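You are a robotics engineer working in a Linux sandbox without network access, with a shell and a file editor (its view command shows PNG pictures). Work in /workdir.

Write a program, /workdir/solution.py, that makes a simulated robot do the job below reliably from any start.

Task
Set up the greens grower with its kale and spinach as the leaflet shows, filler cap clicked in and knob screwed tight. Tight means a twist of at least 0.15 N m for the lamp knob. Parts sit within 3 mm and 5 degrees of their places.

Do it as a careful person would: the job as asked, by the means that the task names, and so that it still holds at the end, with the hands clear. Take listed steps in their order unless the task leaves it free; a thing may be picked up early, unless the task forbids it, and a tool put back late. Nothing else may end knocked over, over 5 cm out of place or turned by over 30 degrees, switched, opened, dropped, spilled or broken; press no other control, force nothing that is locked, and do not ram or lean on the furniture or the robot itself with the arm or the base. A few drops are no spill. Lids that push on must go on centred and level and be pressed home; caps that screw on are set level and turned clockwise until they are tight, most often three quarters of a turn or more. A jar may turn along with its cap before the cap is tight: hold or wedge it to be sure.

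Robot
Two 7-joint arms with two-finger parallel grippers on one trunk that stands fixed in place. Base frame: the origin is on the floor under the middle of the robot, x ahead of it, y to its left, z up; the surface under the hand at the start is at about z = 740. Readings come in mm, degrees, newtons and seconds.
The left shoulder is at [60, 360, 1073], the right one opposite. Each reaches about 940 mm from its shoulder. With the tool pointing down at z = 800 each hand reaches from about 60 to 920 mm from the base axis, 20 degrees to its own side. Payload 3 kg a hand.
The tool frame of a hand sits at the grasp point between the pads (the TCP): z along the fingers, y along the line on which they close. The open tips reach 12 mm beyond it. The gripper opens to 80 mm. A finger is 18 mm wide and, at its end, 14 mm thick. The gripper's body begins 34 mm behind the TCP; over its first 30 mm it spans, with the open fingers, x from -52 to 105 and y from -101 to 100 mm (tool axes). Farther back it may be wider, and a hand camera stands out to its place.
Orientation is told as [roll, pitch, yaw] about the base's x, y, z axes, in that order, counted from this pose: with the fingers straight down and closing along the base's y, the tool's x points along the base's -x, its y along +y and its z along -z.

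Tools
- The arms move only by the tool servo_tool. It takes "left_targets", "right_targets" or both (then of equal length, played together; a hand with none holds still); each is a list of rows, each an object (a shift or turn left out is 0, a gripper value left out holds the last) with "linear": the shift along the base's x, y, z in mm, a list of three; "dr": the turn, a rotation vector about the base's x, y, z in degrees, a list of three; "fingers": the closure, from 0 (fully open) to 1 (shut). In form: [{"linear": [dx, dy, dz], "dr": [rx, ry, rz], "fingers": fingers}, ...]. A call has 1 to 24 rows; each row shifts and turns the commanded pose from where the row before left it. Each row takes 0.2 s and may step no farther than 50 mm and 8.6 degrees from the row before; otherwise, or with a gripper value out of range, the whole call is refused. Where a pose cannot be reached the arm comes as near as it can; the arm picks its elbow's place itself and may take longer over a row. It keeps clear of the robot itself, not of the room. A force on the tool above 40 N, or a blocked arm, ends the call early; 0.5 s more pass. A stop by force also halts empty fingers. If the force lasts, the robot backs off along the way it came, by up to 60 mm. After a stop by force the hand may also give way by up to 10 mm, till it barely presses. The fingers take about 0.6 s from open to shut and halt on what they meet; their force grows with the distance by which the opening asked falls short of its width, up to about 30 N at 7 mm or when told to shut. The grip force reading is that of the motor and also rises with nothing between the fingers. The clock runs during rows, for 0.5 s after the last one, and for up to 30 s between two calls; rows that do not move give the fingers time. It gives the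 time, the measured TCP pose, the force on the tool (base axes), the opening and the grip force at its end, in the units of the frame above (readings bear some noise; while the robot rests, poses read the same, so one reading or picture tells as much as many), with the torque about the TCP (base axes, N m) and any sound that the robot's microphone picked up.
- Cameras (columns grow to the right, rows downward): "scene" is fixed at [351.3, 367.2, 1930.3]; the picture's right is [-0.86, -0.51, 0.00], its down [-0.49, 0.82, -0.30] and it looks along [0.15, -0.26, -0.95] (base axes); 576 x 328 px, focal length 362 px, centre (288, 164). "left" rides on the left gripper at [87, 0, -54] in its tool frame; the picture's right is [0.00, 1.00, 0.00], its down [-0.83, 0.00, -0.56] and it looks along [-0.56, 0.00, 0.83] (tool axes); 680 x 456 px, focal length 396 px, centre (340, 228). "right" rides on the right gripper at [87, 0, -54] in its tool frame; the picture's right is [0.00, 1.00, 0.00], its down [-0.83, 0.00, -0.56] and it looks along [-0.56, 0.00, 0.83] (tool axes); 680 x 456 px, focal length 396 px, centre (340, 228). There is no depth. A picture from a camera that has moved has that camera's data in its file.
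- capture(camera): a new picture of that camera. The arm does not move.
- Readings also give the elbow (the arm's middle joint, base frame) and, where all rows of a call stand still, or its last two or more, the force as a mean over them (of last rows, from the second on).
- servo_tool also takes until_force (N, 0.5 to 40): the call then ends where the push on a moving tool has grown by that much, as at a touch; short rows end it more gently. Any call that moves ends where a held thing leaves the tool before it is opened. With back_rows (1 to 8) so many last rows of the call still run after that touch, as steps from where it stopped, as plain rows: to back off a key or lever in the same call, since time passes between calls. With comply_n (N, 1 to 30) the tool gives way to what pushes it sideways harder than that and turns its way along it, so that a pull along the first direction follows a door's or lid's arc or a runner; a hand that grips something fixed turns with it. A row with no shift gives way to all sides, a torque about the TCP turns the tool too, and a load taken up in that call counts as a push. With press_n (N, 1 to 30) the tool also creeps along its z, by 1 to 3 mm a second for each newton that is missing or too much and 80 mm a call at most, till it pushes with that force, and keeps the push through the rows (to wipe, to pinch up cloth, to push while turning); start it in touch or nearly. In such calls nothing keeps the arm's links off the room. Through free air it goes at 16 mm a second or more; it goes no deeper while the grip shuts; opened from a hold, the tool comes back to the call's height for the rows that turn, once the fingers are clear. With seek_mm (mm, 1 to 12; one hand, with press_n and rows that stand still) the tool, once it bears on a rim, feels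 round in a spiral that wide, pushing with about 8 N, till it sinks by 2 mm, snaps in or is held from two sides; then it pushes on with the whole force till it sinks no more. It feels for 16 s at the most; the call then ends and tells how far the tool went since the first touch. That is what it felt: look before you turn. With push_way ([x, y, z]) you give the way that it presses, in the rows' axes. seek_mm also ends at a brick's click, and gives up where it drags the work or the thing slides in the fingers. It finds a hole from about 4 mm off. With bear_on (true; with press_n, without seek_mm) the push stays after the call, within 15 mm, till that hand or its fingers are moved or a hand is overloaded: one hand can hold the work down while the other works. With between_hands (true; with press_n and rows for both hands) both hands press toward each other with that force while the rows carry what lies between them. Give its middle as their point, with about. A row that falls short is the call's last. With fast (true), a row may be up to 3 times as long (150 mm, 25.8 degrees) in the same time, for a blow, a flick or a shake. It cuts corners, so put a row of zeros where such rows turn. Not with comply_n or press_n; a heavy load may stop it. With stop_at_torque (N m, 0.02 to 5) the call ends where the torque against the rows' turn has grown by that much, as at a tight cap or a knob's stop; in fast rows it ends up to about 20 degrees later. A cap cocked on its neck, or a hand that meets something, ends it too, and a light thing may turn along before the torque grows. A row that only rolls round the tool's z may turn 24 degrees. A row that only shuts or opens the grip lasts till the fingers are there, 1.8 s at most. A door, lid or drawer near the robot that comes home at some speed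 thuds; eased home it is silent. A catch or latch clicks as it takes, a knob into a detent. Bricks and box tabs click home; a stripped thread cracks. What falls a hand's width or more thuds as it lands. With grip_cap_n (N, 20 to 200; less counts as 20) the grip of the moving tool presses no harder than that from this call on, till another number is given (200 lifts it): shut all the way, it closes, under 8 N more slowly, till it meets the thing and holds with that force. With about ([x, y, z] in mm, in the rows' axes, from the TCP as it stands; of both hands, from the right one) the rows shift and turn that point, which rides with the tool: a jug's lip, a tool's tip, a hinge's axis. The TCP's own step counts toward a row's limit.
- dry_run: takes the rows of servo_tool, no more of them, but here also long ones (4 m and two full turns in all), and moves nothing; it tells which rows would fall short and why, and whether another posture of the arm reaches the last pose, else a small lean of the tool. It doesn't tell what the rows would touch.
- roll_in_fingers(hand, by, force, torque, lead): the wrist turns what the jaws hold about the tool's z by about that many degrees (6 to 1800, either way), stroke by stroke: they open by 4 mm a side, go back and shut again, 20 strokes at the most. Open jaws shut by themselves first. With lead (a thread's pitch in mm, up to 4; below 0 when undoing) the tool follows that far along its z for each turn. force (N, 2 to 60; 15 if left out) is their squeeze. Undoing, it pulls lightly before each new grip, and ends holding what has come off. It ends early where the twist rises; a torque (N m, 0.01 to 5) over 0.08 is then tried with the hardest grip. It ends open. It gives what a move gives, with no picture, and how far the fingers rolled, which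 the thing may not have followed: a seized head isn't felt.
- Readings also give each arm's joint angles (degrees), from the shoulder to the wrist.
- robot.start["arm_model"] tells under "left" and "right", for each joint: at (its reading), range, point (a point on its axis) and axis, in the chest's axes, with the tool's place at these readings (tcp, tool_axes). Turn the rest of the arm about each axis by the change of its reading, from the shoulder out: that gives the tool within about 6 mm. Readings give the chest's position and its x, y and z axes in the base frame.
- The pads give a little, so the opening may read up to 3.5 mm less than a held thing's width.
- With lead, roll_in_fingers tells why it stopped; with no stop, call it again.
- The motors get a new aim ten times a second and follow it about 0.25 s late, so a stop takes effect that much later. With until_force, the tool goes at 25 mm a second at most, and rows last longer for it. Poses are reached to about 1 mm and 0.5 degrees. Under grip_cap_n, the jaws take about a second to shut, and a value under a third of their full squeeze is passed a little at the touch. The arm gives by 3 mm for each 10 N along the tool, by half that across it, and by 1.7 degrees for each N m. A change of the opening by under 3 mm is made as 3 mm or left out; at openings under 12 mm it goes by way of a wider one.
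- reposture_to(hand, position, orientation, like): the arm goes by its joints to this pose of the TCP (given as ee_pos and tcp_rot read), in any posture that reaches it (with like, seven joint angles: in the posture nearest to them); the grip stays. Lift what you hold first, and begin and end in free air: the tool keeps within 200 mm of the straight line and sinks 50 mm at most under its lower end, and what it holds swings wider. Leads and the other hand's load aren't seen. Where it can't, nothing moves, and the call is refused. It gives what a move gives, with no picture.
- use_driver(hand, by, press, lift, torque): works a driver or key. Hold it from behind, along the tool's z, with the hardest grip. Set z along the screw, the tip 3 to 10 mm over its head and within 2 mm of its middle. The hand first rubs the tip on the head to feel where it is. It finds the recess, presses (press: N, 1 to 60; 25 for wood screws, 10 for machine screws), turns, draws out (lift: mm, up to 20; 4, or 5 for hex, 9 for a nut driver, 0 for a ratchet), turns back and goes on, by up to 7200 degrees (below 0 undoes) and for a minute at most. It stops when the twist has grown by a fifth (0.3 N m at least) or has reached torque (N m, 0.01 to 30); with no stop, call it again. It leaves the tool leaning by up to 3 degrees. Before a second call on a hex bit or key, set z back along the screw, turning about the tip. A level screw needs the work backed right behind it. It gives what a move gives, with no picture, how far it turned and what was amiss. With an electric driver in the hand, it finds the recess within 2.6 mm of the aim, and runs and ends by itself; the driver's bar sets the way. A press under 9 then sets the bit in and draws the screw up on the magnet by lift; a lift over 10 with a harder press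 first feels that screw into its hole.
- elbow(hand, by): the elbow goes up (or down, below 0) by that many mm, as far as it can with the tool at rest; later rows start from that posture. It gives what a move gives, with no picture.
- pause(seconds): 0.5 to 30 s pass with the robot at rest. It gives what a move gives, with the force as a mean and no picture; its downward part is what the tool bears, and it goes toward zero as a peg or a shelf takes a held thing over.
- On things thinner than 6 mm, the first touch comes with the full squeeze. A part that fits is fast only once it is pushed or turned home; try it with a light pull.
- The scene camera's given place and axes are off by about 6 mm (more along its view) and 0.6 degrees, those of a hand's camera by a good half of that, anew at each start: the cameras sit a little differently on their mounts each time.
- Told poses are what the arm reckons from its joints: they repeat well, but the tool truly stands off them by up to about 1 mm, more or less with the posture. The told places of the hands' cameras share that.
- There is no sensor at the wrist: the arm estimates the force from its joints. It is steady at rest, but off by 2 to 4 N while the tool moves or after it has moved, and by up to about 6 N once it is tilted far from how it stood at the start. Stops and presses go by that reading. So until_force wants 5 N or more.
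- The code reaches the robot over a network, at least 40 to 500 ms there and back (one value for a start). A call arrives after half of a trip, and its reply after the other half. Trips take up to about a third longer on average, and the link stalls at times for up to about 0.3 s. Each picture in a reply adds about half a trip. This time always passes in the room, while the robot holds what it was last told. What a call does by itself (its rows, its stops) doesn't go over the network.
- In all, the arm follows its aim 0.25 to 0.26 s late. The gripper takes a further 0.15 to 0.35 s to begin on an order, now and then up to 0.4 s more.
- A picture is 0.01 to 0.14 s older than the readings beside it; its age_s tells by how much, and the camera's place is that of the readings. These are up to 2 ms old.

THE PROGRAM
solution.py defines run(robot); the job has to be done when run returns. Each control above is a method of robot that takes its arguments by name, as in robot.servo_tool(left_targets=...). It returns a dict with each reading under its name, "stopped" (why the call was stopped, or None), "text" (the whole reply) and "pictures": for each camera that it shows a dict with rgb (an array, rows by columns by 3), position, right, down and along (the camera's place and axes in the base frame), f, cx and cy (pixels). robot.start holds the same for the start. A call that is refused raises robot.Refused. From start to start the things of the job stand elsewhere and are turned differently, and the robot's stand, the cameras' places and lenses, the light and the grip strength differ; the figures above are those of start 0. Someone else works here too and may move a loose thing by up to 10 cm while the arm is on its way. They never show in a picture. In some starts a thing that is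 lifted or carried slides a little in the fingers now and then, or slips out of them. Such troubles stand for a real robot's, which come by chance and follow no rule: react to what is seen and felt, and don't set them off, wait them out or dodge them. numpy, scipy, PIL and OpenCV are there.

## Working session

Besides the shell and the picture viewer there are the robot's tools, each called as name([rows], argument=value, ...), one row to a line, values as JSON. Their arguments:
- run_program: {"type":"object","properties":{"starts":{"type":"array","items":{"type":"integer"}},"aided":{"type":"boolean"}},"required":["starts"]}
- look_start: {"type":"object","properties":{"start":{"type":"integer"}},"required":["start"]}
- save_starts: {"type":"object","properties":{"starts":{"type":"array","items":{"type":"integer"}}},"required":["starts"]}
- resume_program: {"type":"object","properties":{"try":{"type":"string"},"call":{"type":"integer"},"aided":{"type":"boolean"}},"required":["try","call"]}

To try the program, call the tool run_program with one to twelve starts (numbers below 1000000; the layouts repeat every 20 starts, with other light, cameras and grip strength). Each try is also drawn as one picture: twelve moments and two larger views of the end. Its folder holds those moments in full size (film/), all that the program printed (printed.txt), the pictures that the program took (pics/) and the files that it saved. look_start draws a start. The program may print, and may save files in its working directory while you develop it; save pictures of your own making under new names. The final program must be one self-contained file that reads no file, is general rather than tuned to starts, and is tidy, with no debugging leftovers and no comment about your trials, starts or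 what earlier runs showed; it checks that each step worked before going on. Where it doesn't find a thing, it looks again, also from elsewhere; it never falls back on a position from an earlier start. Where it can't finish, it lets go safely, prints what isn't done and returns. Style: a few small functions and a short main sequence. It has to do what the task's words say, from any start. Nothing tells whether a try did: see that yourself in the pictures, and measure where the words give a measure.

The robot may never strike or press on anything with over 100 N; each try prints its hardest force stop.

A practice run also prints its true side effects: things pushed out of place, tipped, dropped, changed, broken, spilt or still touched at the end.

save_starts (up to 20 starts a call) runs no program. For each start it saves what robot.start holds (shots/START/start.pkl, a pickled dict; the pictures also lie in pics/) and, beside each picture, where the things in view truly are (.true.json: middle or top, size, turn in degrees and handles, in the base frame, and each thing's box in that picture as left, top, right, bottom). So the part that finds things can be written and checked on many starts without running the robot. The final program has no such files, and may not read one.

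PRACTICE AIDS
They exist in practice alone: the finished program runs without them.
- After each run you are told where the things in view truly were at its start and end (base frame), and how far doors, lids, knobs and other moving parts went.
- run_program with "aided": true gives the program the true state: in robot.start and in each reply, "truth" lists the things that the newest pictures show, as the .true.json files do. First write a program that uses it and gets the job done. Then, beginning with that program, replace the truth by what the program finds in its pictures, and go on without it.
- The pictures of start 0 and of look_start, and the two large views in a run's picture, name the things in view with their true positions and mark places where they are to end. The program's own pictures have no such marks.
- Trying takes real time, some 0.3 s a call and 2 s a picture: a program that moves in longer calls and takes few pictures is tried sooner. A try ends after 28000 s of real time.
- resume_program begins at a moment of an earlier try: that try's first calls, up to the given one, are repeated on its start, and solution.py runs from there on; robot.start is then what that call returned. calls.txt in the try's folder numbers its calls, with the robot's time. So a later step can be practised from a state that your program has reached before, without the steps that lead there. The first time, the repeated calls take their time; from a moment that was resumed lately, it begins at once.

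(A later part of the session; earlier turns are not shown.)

```bash
cd /workdir && wc -l src/*.py solution.py && cat src/8_job.py
```

```text
   146 src/1_geometry.py
   125 src/2_parts.py
   479 src/3_vision.py
   122 src/4_scene.py
   234 src/5_hand.py
   209 src/6_survey.py
   266 src/7_handling.py
   331 src/8_job.py
  1894 solution.py
  3806 total


# ---------------------------------------------------------------- bringing the tank within reach

def strain(scene, hands, poses):
    """How hard it is for the arms to reach the seats at each of the tank's poses."""
    seats = [(*xy, 0) for xy in (*BASKET_HOLES, GAUGE_HOLE, FILLER_HOLE, PUMP_FRAME, SOCKET)]
    seats = np.array([apply(T, seats)[:, :2] for T in poses])
    left, right = (length(seats - hand.shoulder[:2]) for hand in hands)
    excess = [right.max(1) - 770, right[:, -1] - 745, left[:, -2:].max(1) - 745,
              400 - np.minimum(left[:, -2:].min(1), right.min(1)), 120 - room_in(~scene.leaflet)[cells(seats)].min(1)]
    return [1, 2, 2, 2, 2] @ np.maximum(excess, 0)


def hemming(scene, poses):
    """How much the tank, at each of these poses, is in the way of the parts that lie around it."""
    needs = [(t.middle, 110 if t.lying else 60, 0.3) for t in scene.loose] + [(at, 130, 2) for at in scene.cramped]
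    frames, cost = inv([scene.fitted(TANK).pose, *poses]), np.zeros(len(poses))
    for spot, room, weight in needs:
        points = frames[:, :3] @ [*spot[:2], TABLE + 55, 1]
        gaps = np.min([solid.distance(points) for solid in TANK.bulk], axis=0)
        cost += weight * np.maximum(room - gaps[1:], 0) * (gaps[0] > 0)
    return cost


def better_spots(scene, hands):
    """The poses to which the tank can slide to be easier to work on, best first."""
    tank = scene.fitted(TANK)
    bare, outline = scene.bare(scene.grower), TANK.skin[TANK.skin[:, 2] < 1][::3]
    room = room_in(bare) - room_in(~bare)

    def slid(x, y, turn):
        return shifted(pose(yaw=turn) @ shifted(tank.pose, -tank.middle), tank.middle + [x, y, 0])

    moves = grid_in((-320, -260, -40), (60, 160, 40), 10)
    poses = [tank.pose] + [slid(*move) for move in moves]
    trouble = strain(scene, hands, poses) + hemming(scene, poses)
    gain = trouble[0] - trouble[1:] - 15 - length(moves * [1, 1, 3]) / 15
    for move in moves[np.argsort(-gain)[:(gain > 0).sum()]]:
        gaps = [room[cells(apply(slid(*move * part), outline))].min() for part in np.linspace(0, 1, 9)]
        if min(gaps) >= min(gaps[0], 10) - 2 and gaps[-1] > 8:
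            yield slid(*move)


def slide_tank(hand):
    """Slides the tank by a wall or by its socket to where the arms work better; tells whether it did."""
    scene, tank = hand.scene, hand.scene.fitted(TANK)
    holds = [(0, -58, 58, 0), (-40, 58, 58, 0), (40, 58, 58, 0), (-128, 0, 58, 90), (128, 0, 58, 90)]
    grasps = [pose(x, y, z, yaw=yaw + flip) @ pose(pitch=lean) @ DOWN
              for x, y, z, yaw in (holds if scene.base is tank else [(*SOCKET, 54, 90)])
              for flip in (0, 180) for lean in (0, 18, -18, 30, -30)]
    for goal in itertools.islice(better_spots(scene, (hand, hand.other)), 20):
        way, gap = (inv(tank.pose) @ goal)[:3, 3], width_at(TANK, grasps[0]) + SLACK
        cost = (hand.costs([tank.pose @ grasp for grasp in grasps], gap, scene.skylines([tank]))
                + hand.costs([goal @ grasp for grasp in grasps], gap, scene.skylines(scene.grower)))
        cost += [abs(np.cross(grasp[:3, 3], way)[2]) / length(way) + 2 * (180 - tilt(grasp)) for grasp in grasps]
        if cost.min() < np.inf:
            grasp = grasps[cost.argmin()]
            note("slide", way.round(), turn_between(tank.pose, goal).round(), grasp[:3, 3])
            seize(hand, tank, grasp)
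            hand.move(goal @ grasp, step=10)
            scene.shift_grower(levelled(hand.aim @ inv(grasp), TABLE) @ inv(tank.pose))
            release(hand)
            return True
    return False


def bring_near(hand):
    """Slides the tank, if need be, till both arms reach all its seats and the parts around it."""
    for _ in range(4):
        try:
            if not slide_tank(hand):
                return
        except Mishap as mishap:
            note("MISHAP", mishap)
            print(f"Looking at the tank again, as {mishap}.")
        hand.scene.chart(find_grower(hand))


# ---------------------------------------------------------------- fitting the parts

@dataclass(eq=False)
class Seat:
    shape: Shape
    on: Shape                # the part that takes it
    place: np.ndarray        # its pose in that part's frame
    depth: float             # how far it goes in
    shorts: tuple = (0,)     # from how far above its place it may slide in by itself
    leaves: int = 0          # 1 for spinach, -1 for kale
    grips: float = 0         # how far above its place its snap or thread begins
    sags: float = 0          # by how many mm and degrees it may sag in its seat

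    @property
    def name(self):
        return ("", "spinach ", "kale ")[self.leaves] + self.shape.name

    def pose_in(self, scene):
        return levelled(scene.fitted(self.on).pose @ self.place)


STEPS = [
    Seat(PUMP, TANK, pose(*PUMP_FRAME, 7), 8),
    Seat(DECK, TANK, pose(z=75), 8),
    *(Seat(BASKET, DECK, pose(*xy, -40), 40, (0, 12, 20)) for xy in BASKET_HOLES),
    *(Seat(PLUG, DECK, pose(*xy, -36), 48, (14, 20, 27), int(np.sign(xy[0]))) for xy in BASKET_HOLES),
    *(Seat(DOME, DECK, pose(*xy, 3), 10) for xy in BASKET_HOLES),
    Seat(GAUGE, DECK, pose(*GAUGE_HOLE, -56), 56, (0, 12, 20, 28)),
    Seat(CAP, DECK, pose(*FILLER_HOLE, -7.3), 7.3, grips=3),
    Seat(POST, TANK, pose(*SOCKET, 20), 42),
    Seat(LAMP, POST, pose(z=170), 35, sags=3),
    Seat(KNOB, LAMP, pose(z=24), 11, grips=9)]


def choose(hand, seat):
    """The best plan for one of the loose parts that fit the seat; makes way for one if need be."""
    def purpose(part):
        return plan(hand, part, alike(seat.shape, seat.pose_in(hand.scene), 18), seat.shorts, seat.shape is KNOB)

    for _ in range(5):
        parts = [t for t in hand.scene.loose if t.shape is seat.shape and t.greenness * seat.leaves >= 0]
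        if not parts:
            raise Mishap(f"no {seat.name} is in sight")
        way, part = min(map(purpose, parts), key=lambda p: p.cost), min(parts, key=lambda t: tilt(t.pose))
        note("plan", seat.name, round(min(way.cost, 9999)))
        if way.cost < 400 or not make_way(hand, part, purpose):
            if way.cost < np.inf:
                return way
            hand.scene.strike_off(part)
            hand.scene.cramped.append(part.middle)
            break
    raise Mishap(f"there is no way to fit the {seat.name}")


def feel_home(hand, seat, home, short, seek):
    """Lowers the load into its seat, with seek feeling round for the hole; tells whether it is in."""
    def is_in():
        return hand.pose[2, 3] - home[2, 3] - short - seat.grips < (9 if seat.depth > 20 and not short else 2)

    hand.go(shifted(home, UP * (seat.depth + 4)), step=10)
    touched = hand.move(shifted(home, UP * (short or -12)), step=4 if seat.depth > 20 else 2, until_force=6)
    note("depth", seat.name, (hand.pose[:3, 3] - home[:3, 3]).round(2))
    if seek and not is_in() and seat.shape is not PLUG:
        hand.press(8, seek_mm=4)
        note("depth after seek", seat.name, (hand.pose[:3, 3] - home[:3, 3]).round(2))
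    return bool(touched or short) and is_in()


def click_in(hand):
    for force in (26, 30):
        if not re.search("snap|click", hand.heard):
            hand.press(force, 2)
    if not re.search("snap|click", hand.heard):
        raise Mishap("the filler cap did not click in")


def screw_tight(hand):
    hand.load = None
    for _ in range(5):
        stopped = hand.call(hand.robot.roll_in_fingers, hand=hand.side, by=1200, force=25, torque=0.22, lead=1.25)
        hand.aim = hand.pose
        if stopped and "torque" in stopped:
            return
    raise Mishap("the knob does not get tight")


def observe(hand, seat, helped):
    """Measures the load and its seat; helped, by the other hand's camera as well."""
    scene, host = hand.scene, hand.scene.fitted(seat.on)
    views = [hand.look()] if tilt(hand.load.pose) > 150 else []
    if helped or not views:
        views += watch(hand, seat.pose_in(scene)[:3, 3] + UP * seat.depth)
    if not views:
        return
    load = see_load(hand, views)
    if seat.shape is DECK and not helped:
        return
    there = see_grower(scene, views, 3, load)
    if host is not scene.base:
        there = see_fitted(scene, host, views, load) or there and host.shape is TANK
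    if not there:
        raise Mishap("the grower is not where it was")


def insert(hand, seat, way):
    """Sets the load into its seat and lets go."""
    scene = hand.scene
    turn = inv(seat.pose_in(scene)) @ way.goal

    def home():
        return tool_for(hand, seat.pose_in(scene) @ turn)

    hand.travel(shifted(home(), UP * (seat.depth + 30)))
    if tilt(hand.load.pose) > 150:
        observe(hand, seat, helped=False)
    for attempt in range(3):
        hand.go(shifted(home(), UP * (seat.depth + 22)))
        observe(hand, seat, helped=attempt > 0)
        hand.heard, scene.highest = "", max(scene.top, Thing(seat.shape, way.goal).top)
        if feel_home(hand, seat, home(), way.short, seek=attempt > 0):
            break
        hand.lift(seat.depth + 8, step=10)
    else:
        raise Mishap(f"the {seat.name} does not go in")
    if seat.shape is CAP:
        click_in(hand)
    if seat.shape is KNOB:
        screw_tight(hand)
    release(hand, 50)


def seated(scene, seat, views):
    """Tells whether the views show a part in the seat, and if so adds it to the grower."""
    due = seat.pose_in(scene)
    part = Thing(seat.shape, due)
    if seat.shape is PLUG:
        face = grid_in((-7, -7, 50), (7, 7, 50), 2)
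        shares = [colour_share(part, views, colour, face) for colour in ("soil", "leaf", "purple")]
        note("plant", np.round(shares, 2))
        good = sum(shares) > 0.4
    else:
        fit([part], views, (2, 2, 2, 3, 3, 3), scene.things, reaches=(10, 7, 5, 3, 2))
        off, askew = length((part.pose - due)[:3, 3]), tilt(inv(due) @ part.pose)
        note("seated", seat.name, (part.pose - due)[:3, 3].round(1), round(askew, 1), round(part.support, 2), round(colour_share(part, views), 2))
        good = part.support > max(0.5, 1.05 - colour_share(part, views)) and max(off - 3.5, askew - 5) < seat.sags
    if good:
        scene.grower.append(Thing(seat.shape, part.pose if seat.sags else due, seat=seat))
    return good


def check_domes(scene, views):
    """Strikes off the domes that no longer sit in their places; tells whether all still do."""
    domes = [t for t in scene.grower if t.shape is DOME and not scene.fitted(LAMP)]
    sitting = 0
    for dome in domes:
        scene.strike_off(dome)
        sitting += seated(scene, dome.seat, views)
    return sitting == len(domes)


def install(hand, seat):
    """Fits one part and looks that it sits right."""
    scene = hand.scene
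    if seat.shape in (DECK, POST, LAMP):
        views = find_grower(hand)
        see_fitted(scene, scene.fitted(TANK), views)
        if not check_domes(scene, views):
            raise Mishap("a dome has left its place")
    way = choose(hand, seat)
    pick(hand, way)
    insert(hand, seat, way)
    if not (tilt(hand.aim) > 150 and seated(scene, seat, [hand.look()]) or seated(scene, seat, find_grower(hand))):
        raise Mishap(f"the {seat.name} is not seen in its place")


def recover(hand, seat):
    """After a mishap: puts back what is held, and looks what is where now."""
    scene, spot = hand.scene, hand.pose[:3, 3] * [1, 1, 0] + UP * (TABLE + 30)
    for holder in (hand, hand.other):
        if holder.load:
            put_down(holder, holder.source)
    views = find_grower(hand) + views_around(hand, spot, 3, 340, 8)
    if seat.shape in missing(hand) and not seat.grips:
        seated(scene, seat, views)
    check_domes(scene, views)
    for thing in list(scene.loose):
        if not borne_out(thing, views, scene.things):
            note("struck", brief(thing))
            scene.strike_off(thing)
    take_stock(hand, views, 0)
    if not scene.fitted(POST):
        bring_near(hand if hand.side == "left" else hand.other)


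def to_do(scene):
    return [seat for seat in STEPS if not any(thing.seat is seat for thing in scene.grower)]


def assemble(left, right):
    """Takes the leaflet's steps in their order, and tries again after a mishap."""
    setbacks, troubled = Counter(), False
    while to_do(left.scene):
        seat = to_do(left.scene)[0]
        hand = left if seat.shape in KIT["left"] else right
        try:
            (recover if troubled else install)(hand, seat)
            troubled = False
        except Mishap as mishap:
            note("MISHAP", mishap)
            setbacks[seat] += 1
            troubled = True
            if setbacks[seat] > 9:
                raise
            if setbacks[seat] > 1:
                hand.shunned.append((hand.aim, 100))
            print(f"Trying the {seat.name} again, as {mishap}.")


def prepare(left, right):
    scene, left_views = left.scene, survey_left(left)
    large = list(scene.loose)
    scene.loose += find(KIT["right"], scene.past_leaflet(left_views), zone_around(scene.base.middle, 300), scene.things)
    note("near", [brief(t) for t in scene.loose])
    bring_near(left)
    scene.loose = large
    take_stock(right, survey_right(right), 1)
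    take_stock(left, left_views, 1)


def withdraw(hand):
    """Lays down what the hand still holds and takes the hand away."""
    for _ in range(3):
        try:
            if hand.load:
                put_down(hand, hand.source)
            hand.park()
            return
        except Mishap as mishap:
            print(f"The {hand.side} hand is not yet withdrawn, as {mishap}.")


def run(robot):
    scene = Scene()
    left, right = Hand(robot, "left", scene), Hand(robot, "right", scene)
    left.other, right.other = right, left
    try:
        prepare(left, right)
        assemble(left, right)
    except Mishap as mishap:
        print(f"Stopped, as {mishap}. Not fitted: {', '.join(seat.name for seat in to_do(scene))}.")
    withdraw(right)
    withdraw(left)
```

View /workdir/v/b.png

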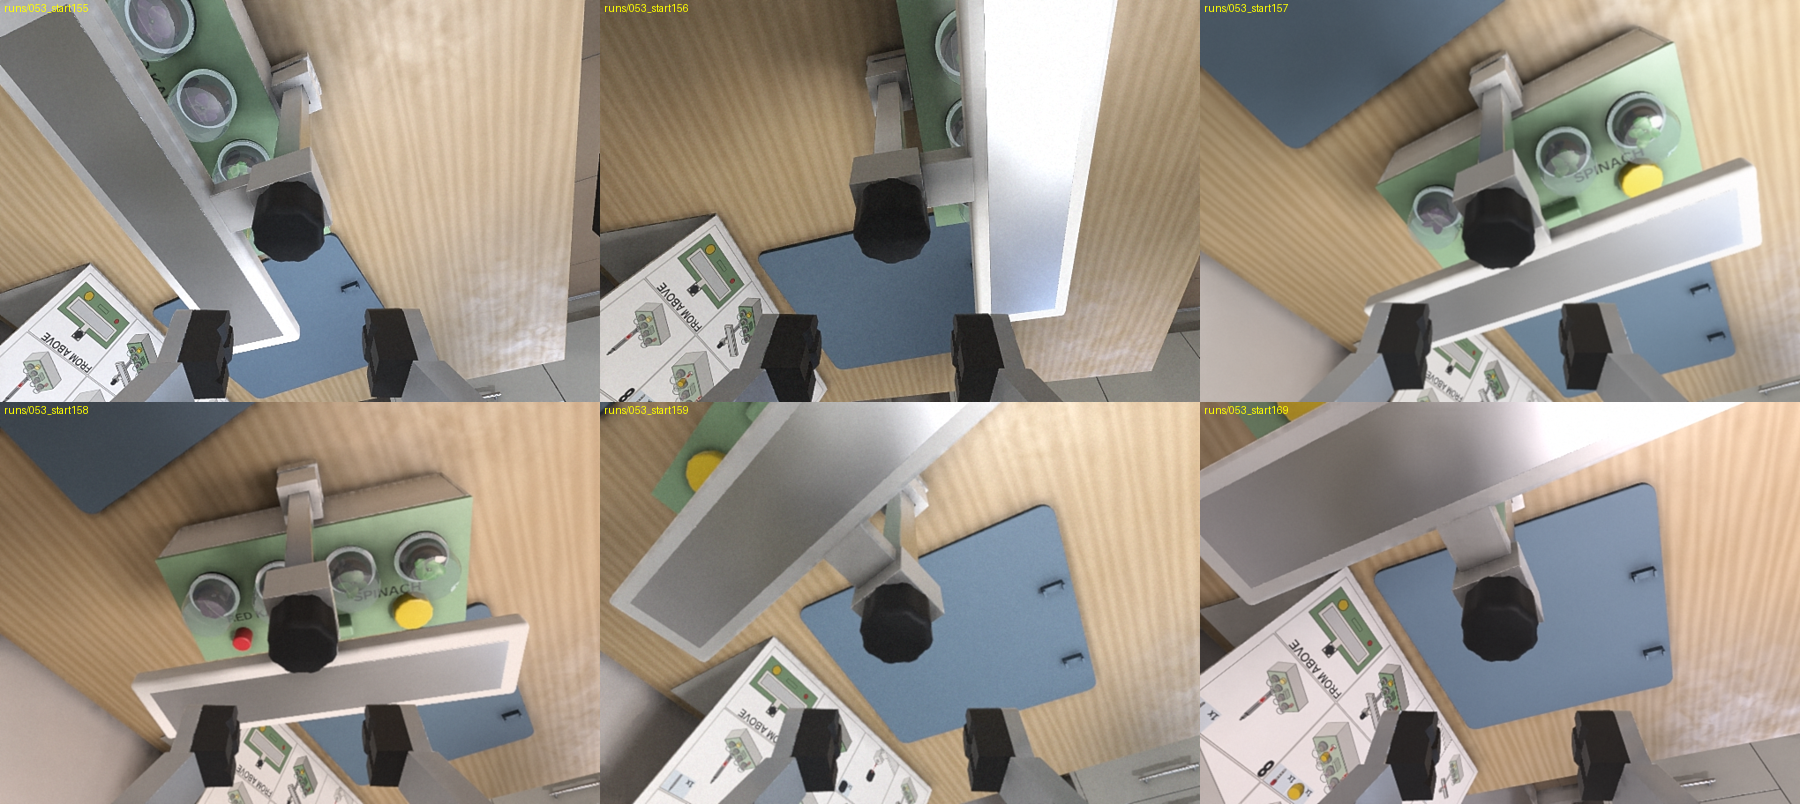

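```bash
cd /workdir && ls runs/053_start159 && cat runs/053_start159/printed.txt && wc -l runs/053_start159/calls.txt && ls runs/053_start159/pics | tail -80 | grep png | tr '\n' ' '; grep -rl "09:31" --include=*.txt . 2>/dev/null | head
```

```text
calls.txt
film
film.png
pics
printed.txt
solution.py
Trying the post again, as the post does not go in.
Trying the post again, as the post does not go in.
Trying the post again, as the post does not go in.
Trying the post again, as the post does not go in.
Trying the post again, as the post does not go in.
721 runs/053_start159/calls.txt
586_left.png 597_right.png 599_right.png 606_right.png 608_right.png 615_right.png 617_right.png 633_left.png 635_left.png 637_left.png 639_left.png 641_left.png 643_left.png 645_left.png 649_left.png 659_right.png 666_right.png 673_right.png 688_left.png 690_left.png 692_left.png 694_left.png 696_left.png 698_left.png 700_left.png 704_left.png 715_right.png 717_right.png 726_left.png 728_left.png 730_left.png 732_left.png 736_left.png 743_left.png 745_left.png 750_left.png 757_right.png 764_right.png 766_right.png 776_right.png 
```

View /workdir/runs/053_start159/film.png

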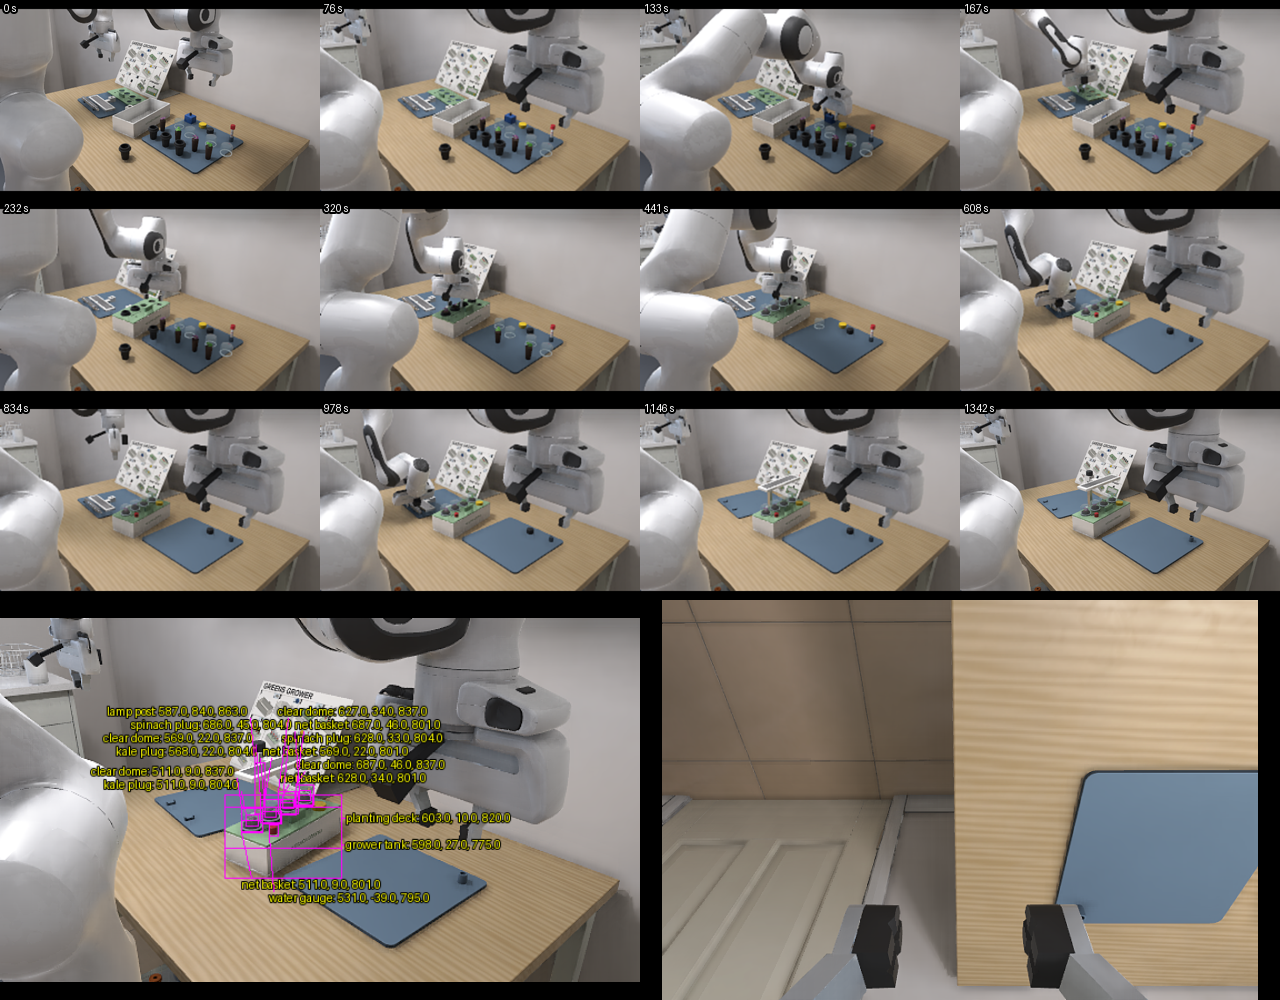

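```bash
cd /workdir && cat dv.py r1.py && sed -n 395,680p runs/053_start159/calls.txt | cut -c1-170 | head -150; ls runs/053_start159/pics | grep png | sort -n | tr '\n' ' '
```

```text
import glob as _g,time
note=print
for _f in sorted(_g.glob('/workdir/src/[1-9]*.py')): exec(compile(open(_f).read(),_f,'exec'))
from util import *
def brief(t,views=None): return (t.shape.name[:3], *t.middle.round().astype(int).tolist(), round(tilt(t.pose)), round(float(merit(t, views) if views else t.support), 2))
DOWN=np.diag([-1.,1,-1,1])
def mkviews(s,cam,P=None,run=None,gap=80):
    run=run or rundir(s,6 if s<32 else 7)
    try: st=pickle.load(open(f'/workdir/runs/{run}/start.pkl','rb'))
    except: st=load(s)
    mount=np.zeros(6);woods=[]
    T=pose(*st[cam+'_ee_pos'],*st[cam+'_tcp_rot'])@DOWN
    rel=inv(View(st['pictures'][cam],mount,[],T,80).told)@T
    out=[]
    for p in P or survey(s,cam):
        out.append(View(p,mount,woods,camera_pose(p)@rel,gap))
    return out
NAMES={'grower tank':TANK,'water pump':PUMP,'planting deck':DECK,'net basket':BASKET,'kale plug':PLUG,'spinach plug':PLUG,'clear dome':DOME,'water gauge':GAUGE,'lamp hood':LAMP,'filler cap':CAP}
def draw(view,things,k=2,others=()):
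    im=cv2.resize(view.rgb.astype(np.uint8),None,fx=k,fy=k,interpolation=cv2.INTER_CUBIC)
    for t in things:
        X,n,tn=visible_edges(t,view,others)
        if not len(X): continue
        uv=view.project(X);d=edge_offsets(view,uv,n,tn,2)
        for u,e in zip(uv,d): cv2.circle(im,tuple(np.round(((u+.5)*k-.5)*4).astype(int)),4,(0,255,0) if abs(e)<1.2 else (255,0,0),-1,cv2.LINE_AA,2)
    return im
SHAPES={s.name:s for s in (TANK,DECK,LAMP,POST,PUMP,BASKET,PLUG,DOME,GAUGE,CAP,KNOB)}
def recs(run):
    run=glob.glob(f'/workdir/runs/{run}*')[0] if not run.startswith('/') else run
    R={r['n']:r for r in pickle.load(open(run+'/views.pkl','rb'))}
    files=[f for f in sorted(glob.glob(run+'/pics/*.png'),key=lambda f:int(os.path.basename(f).split('_')[0])) if not os.path.basename(f).startswith('000_') and 'scene' not in f]
    for r,f in zip(list(R.values())[::-1],files[::-1]): r['file']=f
    return R
_WOODS={}
def view_of(r,mount=None):
    p=dict(r['pic']);p['rgb']=np.array(Image.open(r['file']).convert('RGB'))
    v=View(p,r['mount'].copy() if mount is None else mount,_WOODS.setdefault((os.path.dirname(r['file']),r['side']),[]),r['tool'],r['gap']);v.n=r['n'];return v
def show(run,ns,k=1.5,cols=2,which='after',crop=None,name='a'):
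    R=recs(run);ims=[]
    for n in ns:
        r=R[n];v=view_of(r)
        im=cv2.resize(v.rgb.astype(np.uint8),None,fx=k,fy=k,interpolation=cv2.INTER_CUBIC)
        for f in r['fits']:
            t=Thing(SHAPES[f['name']],f[which]);X,nn,tn=visible_edges(t,v,[Thing(SHAPES[a],b) for a,b in f['others']])
            if not len(X): continue
            uv=v.project(X);d=edge_offsets(v,uv,nn,tn,2)
            for u,e in zip(uv,d): cv2.circle(im,tuple(np.round(((u+.5)*k-.5)*4).astype(int)),4,(0,255,0) if abs(e)<1.2 else (255,0,0),-1,cv2.LINE_AA,2)
        if crop: im=im[int(crop[1]*k):int(crop[3]*k),int(crop[0]*k):int(crop[2]*k)]
        ims.append(im)
    sheet(name,ims,cols,1,ns)
def measure(make,p0,poses,viewsets,doubt,pdoubt=1.,others=None,reaches=(5,3,2,2),W=30):
    """Fits shape parameters; poses[i] is seen in viewsets[i]."""
    p=np.array(p0,float);poses=[T.copy() for T in poses];n=len(poses);m=len(p)
    dd=np.r_[np.tile(doubt,n),np.broadcast_to(pdoubt,m)].astype(float);drift=np.zeros(len(dd))
    for reach in reaches:
        sh=make(*p);alt=[make(*(p+.05*np.eye(m)[j])) for j in range(m)];O=[];S=[]
        for i,(T,V) in enumerate(zip(poses,viewsets)):
            for v in V:
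                oth=others[i] if others else ()
                t=Thing(sh,T);off,bt,bc=edge_equations(t,v,oth,reach)
                if not len(off): continue
                X,N,_=visible_edges(t,v,oth);uv=v.project(X);rows=np.zeros((len(off),len(dd)));rows[:,6*i:6*i+6]=bt
                for j,a in enumerate(alt):
                    X2,N2,_=visible_edges(Thing(a,T),v,oth)
                    if not len(X2): continue
                    u2=v.project(X2);k=(length(uv[:,None]-u2[None])+20*length(N[:,None]-N2[None])).argmin(1)
                    g=((u2[k]-uv)*N).sum(1)/.05;g[(length(u2[k]-uv)>2)|(abs(g)>12)]=0;rows[:,6*n+j]=g
                O.append(off);S.append(rows)
        O=np.concatenate(O);S=np.vstack(S);good=~np.isnan(O);O=O[good];S=S[good];step=np.zeros(len(dd))
        for _ in range(6):
            Wt=.2*S.T/(1+((O-S@step)/(reach/3))**2);step=np.linalg.solve(Wt@S+np.diag(dd**-2),Wt@O-drift/dd**2)
        drift+=step;p+=step[6*n:]
        for i in range(n):
            c=Thing(sh,poses[i]).middle;poses[i]=shifted(motion(step[6*i:6*i+6])@shifted(poses[i],-c),c)
    print('params',p.round(2),'med res %.2f'%np.median(abs(O-S@step)),len(O));return p,poses
def state(run,k):
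    import zlib
    d=pickle.loads(zlib.decompress(open(glob.glob(f'/workdir/runs/{run}*')[0]+'/state%02d.z'%k,'rb').read()));sc=Scene();sc.__dict__.update(d['maps'])
    sc.loose,sc.grower=([Thing(SHAPES[x[0]],*x[1:3],0,x[3]) for x in d[q]] for q in('loose','grower'));H=[]
    for side in('left','right'):
        h=Hand.__new__(Hand);h.__dict__.update(d['hands'][side]);h.scene=sc;h.load=None;h.__dict__.setdefault('shunned',[]);h.__dict__.setdefault('rigs',[]);h.__dict__.setdefault('woods',[]);h.pose=h.read_pose();H.append(h)
    H[0].other,H[1].other=H[1],H[0]
    return sc,*H
def rawviews(run,cam,lo=1,hi=9999,mount=None,gap=80):
    run=os.path.basename(glob.glob(f'/workdir/runs/{run}*')[0]);st=load(0);mount=np.zeros(6) if mount is None else mount;woods=[]
    rel=inv(camera_pose(st['pictures'][cam]))@pose(*st[cam+'_ee_pos'],*st[cam+'_tcp_rot'])@DOWN;out=[]
    for f in sorted(glob.glob(f'/workdir/runs/{run}/pics/*_{cam}.png')):
        n=int(os.path.basename(f).split('_')[0])
        if lo<=n<=hi:
            p=json.load(open(f[:-4]+'.json'));p['rgb']=np.array(Image.open(f).convert('RGB'));v=View(p,mount,woods,camera_pose(p)@rel,gap);v.n=n;out.append(v)
    return out
from dv import *
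L=rawviews('051_start149','left',1,22)
for _ in range(2):
    found=find({TANK:1,DECK:1},L[:5],ZONE['left']);calibrate(found,L[:5])
tank,deck=sorted(found,key=lambda t:t.shape is DECK);centre(tank,L,[deck]);calibrate(found,L);print(L[0].mount.round(2),tank.pose[:3,3].round(1),tank.support)
V=rawviews('051_start149','right',1,52)
calibrate([tank],V[:8]);print(V[0].mount.round(2),tank.pose[:3,3].round(1),tank.support)
sc=Scene();sc.grower=[tank];sc.chart(V[:8])
known=[Thing(BASKET,pose(493,y,748)) for y in (-132,-204,-276)];sc.loose=known
for t in known:
    fit([t],V[:8],(3,3,3,.05,.05,3),known);print(brief(t),t.bottom)
views=V[8:]
print([v.n for v in views])
zone=zone_around(np.array([394,-144,766.]),20+BASKET.size/2,0)
for r,t in sorted(candidates(BASKET,views,zone,sc.things,(3,20),True),key=lambda p:-p[0])[:8]:
    print(round(r,2),brief(t),round(t.bottom,1),round(colour_share(t,views),2))
f=find_fallen(sc,{BASKET:1},views,[zone],(3,20),.36);print([brief(t) for t in f])
tr=Thing(BASKET,pose(394,-144,740));fit([tr],views,(3,3,.5,.05,.05,3),sc.things,reaches=(6,4,3,2));print('true',brief(tr),merit(tr,views),tr.bottom)
ims=[draw(v,[t],3)[int(c[1]*3)-150:int(c[1]*3)+150,int(c[0]*3)-150:int(c[0]*3)+150] for t in (f[0],tr) for v in views for c in [v.project(tr.middle)]]
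sheet('a',ims,3,1)
sheet('b',[draw(v,[tank],1) for v in V[:4]],2,1)
395 610.4 s servo_tool
396 612.3 s servo_tool
397 614.5 s reposture_to
398 615.9 s servo_tool
399 616.0 s capture
400 618.9 s reposture_to
401 619.0 s capture
402 621.8 s reposture_to
403 622.0 s capture
404 624.6 s reposture_to
405 624.7 s capture
406 629.2 s reposture_to
407 629.4 s capture
408 633.1 s reposture_to
409 633.3 s capture
410 636.1 s reposture_to
411 636.2 s capture
412 639.2 s reposture_to
413 640.6 s servo_tool
414 642.4 s servo_tool
415 642.5 s capture
416 643.4 s servo_tool
417 645.2 s servo_tool
418 646.8 s servo_tool
419 648.0 s servo_tool
420 650.0 s servo_tool
421 651.0 s servo_tool
422 654.1 s reposture_to
423 656.1 s servo_tool
424 658.2 s reposture_to
425 658.3 s capture
426 662.4 s reposture_to
427 662.5 s capture
428 665.4 s reposture_to
429 667.2 s servo_tool
430 670.8 s servo_tool
431 672.6 s servo_tool
432 673.4 s servo_tool
433 675.6 s reposture_to
434 675.7 s capture
435 679.8 s reposture_to
436 679.9 s capture
437 682.8 s reposture_to
438 684.6 s servo_tool
439 688.2 s servo_tool
440 690.0 s servo_tool
441 690.8 s servo_tool
442 692.9 s reposture_to
443 693.0 s capture
444 697.1 s reposture_to
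445 697.2 s capture
446 700.3 s reposture_to
447 702.0 s servo_tool
448 705.6 s servo_tool
449 707.4 s servo_tool
450 709.2 s servo_tool
451 710.2 s servo_tool
452 713.2 s reposture_to
453 715.4 s servo_tool
454 717.4 s servo_tool
455 718.5 s servo_tool
456 719.7 s servo_tool
457 721.6 s servo_tool
458 723.8 s reposture_to
459 725.4 s servo_tool
460 725.5 s capture
461 728.4 s reposture_to
462 728.5 s capture
463 731.3 s reposture_to
464 731.4 s capture
465 734.1 s reposture_to
466 734.2 s capture
467 738.7 s reposture_to
468 738.8 s capture
469 742.6 s reposture_to
470 742.7 s capture
471 745.5 s reposture_to
472 745.6 s capture
473 748.8 s reposture_to
474 750.2 s servo_tool
475 752.0 s servo_tool
476 752.1 s capture
477 752.9 s servo_tool
478 754.7 s servo_tool
479 755.9 s servo_tool
480 757.1 s servo_tool
481 759.1 s servo_tool
482 760.1 s servo_tool
483 763.4 s reposture_to
484 765.4 s servo_tool
485 767.5 s reposture_to
486 767.6 s capture
487 771.7 s reposture_to
488 771.8 s capture
489 774.7 s reposture_to
490 776.5 s servo_tool
491 780.1 s servo_tool
492 781.9 s servo_tool
493 782.7 s servo_tool
494 784.8 s reposture_to
495 784.9 s capture
496 789.0 s reposture_to
497 789.1 s capture
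498 792.0 s reposture_to
499 793.8 s servo_tool
500 797.4 s servo_tool
501 799.2 s servo_tool
502 800.0 s servo_tool
503 802.1 s reposture_to
504 802.2 s capture
505 806.4 s reposture_to
506 806.5 s capture
507 809.5 s reposture_to
508 811.3 s servo_tool
509 815.0 s servo_tool
510 816.8 s servo_tool
511 818.6 s servo_tool
512 819.6 s servo_tool
513 822.8 s reposture_to
514 825.0 s servo_tool
515 827.1 s servo_tool
516 828.1 s servo_tool
517 829.3 s servo_tool
518 831.1 s servo_tool
519 834.0 s reposture_to
520 835.6 s servo_tool
521 835.8 s capture
522 838.6 s reposture_to
523 838.7 s capture
524 841.6 s reposture_to
525 841.7 s capture
526 844.4 s reposture_to
527 844.5 s capture
528 849.0 s reposture_to
529 849.1 s capture
530 852.9 s reposture_to
531 853.0 s capture
532 855.8 s reposture_to
533 855.9 s capture
534 862.0 s reposture_to
535 863.5 s servo_tool
536 865.3 s servo_tool
537 865.4 s capture
538 866.3 s servo_tool
539 868.1 s servo_tool
540 869.5 s servo_tool
541 870.7 s servo_tool
542 872.7 s servo_tool
543 873.7 s servo_tool
544 876.9 s reposture_to
000_left.png 000_right.png 000_scene.png 003_left.png 006_left.png 008_left.png 011_left.png 013_left.png 017_left.png 019_left.png 022_left.png 026_right.png 029_right.png 031_right.png 034_right.png 036_right.png 039_right.png 041_right.png 044_right.png 049_right.png 057_right.png 059_right.png 065_right.png 070_left.png 072_left.png 077_left.png 085_left.png 087_left.png 093_left.png 100_right.png 108_right.png 110_right.png 115_right.png 121_right.png 129_right.png 131_right.png 136_right.png 142_right.png 149_right.png 152_right.png 157_right.png 163_right.png 170_right.png 172_right.png 178_right.png 183_right.png 191_right.png 193_right.png 198_right.png 204_right.png 211_right.png 213_right.png 219_right.png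 224_right.png 231_right.png 234_right.png 239_right.png 244_right.png 252_right.png 254_right.png 259_right.png 265_right.png 272_right.png 274_right.png 279_right.png 285_right.png 292_right.png 294_right.png 299_right.png 305_right.png 312_right.png 314_right.png 320_right.png 325_right.png 332_right.png 334_right.png 340_right.png 345_right.png 352_right.png 354_right.png 360_right.png 365_right.png 372_right.png 374_right.png 381_right.png 386_left.png 388_left.png 392_left.png 404_right.png 406_right.png 413_right.png 423_right.png 425_right.png 441_left.png 443_left.png 445_left.png 447_left.png 449_left.png 451_left.png 453_left.png 458_left.png 468_right.png 470_right.png 478_right.png 480_right.png 487_right.png 489_right.png 505_left.png 507_left.png 509_left.png 511_left.png 513_left.png 515_left.png 517_left.png 522_left.png 532_right.png 534_right.png 541_right.png 543_right.png 551_right.png 554_right.png 570_left.png 572_left.png 574_left.png 576_left.png 578_left.png 580_left.png 582_left.png 586_left.png 597_right.png 599_right.png 606_right.png 608_right.png 615_right.png 617_right.png 633_left.png 635_left.png 637_left.png 639_left.png 641_left.png 643_left.png 645_left.png 649_left.png 659_right.png 666_right.png 673_right.png 688_left.png 690_left.png 692_left.png 694_left.png 696_left.png 698_left.png 700_left.png 704_left.png 715_right.png 717_right.png 726_left.png 728_left.png 730_left.png 732_left.png 736_left.png 743_left.png 745_left.png 750_left.png 757_right.png 764_right.png 766_right.png 776_right.png 
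```

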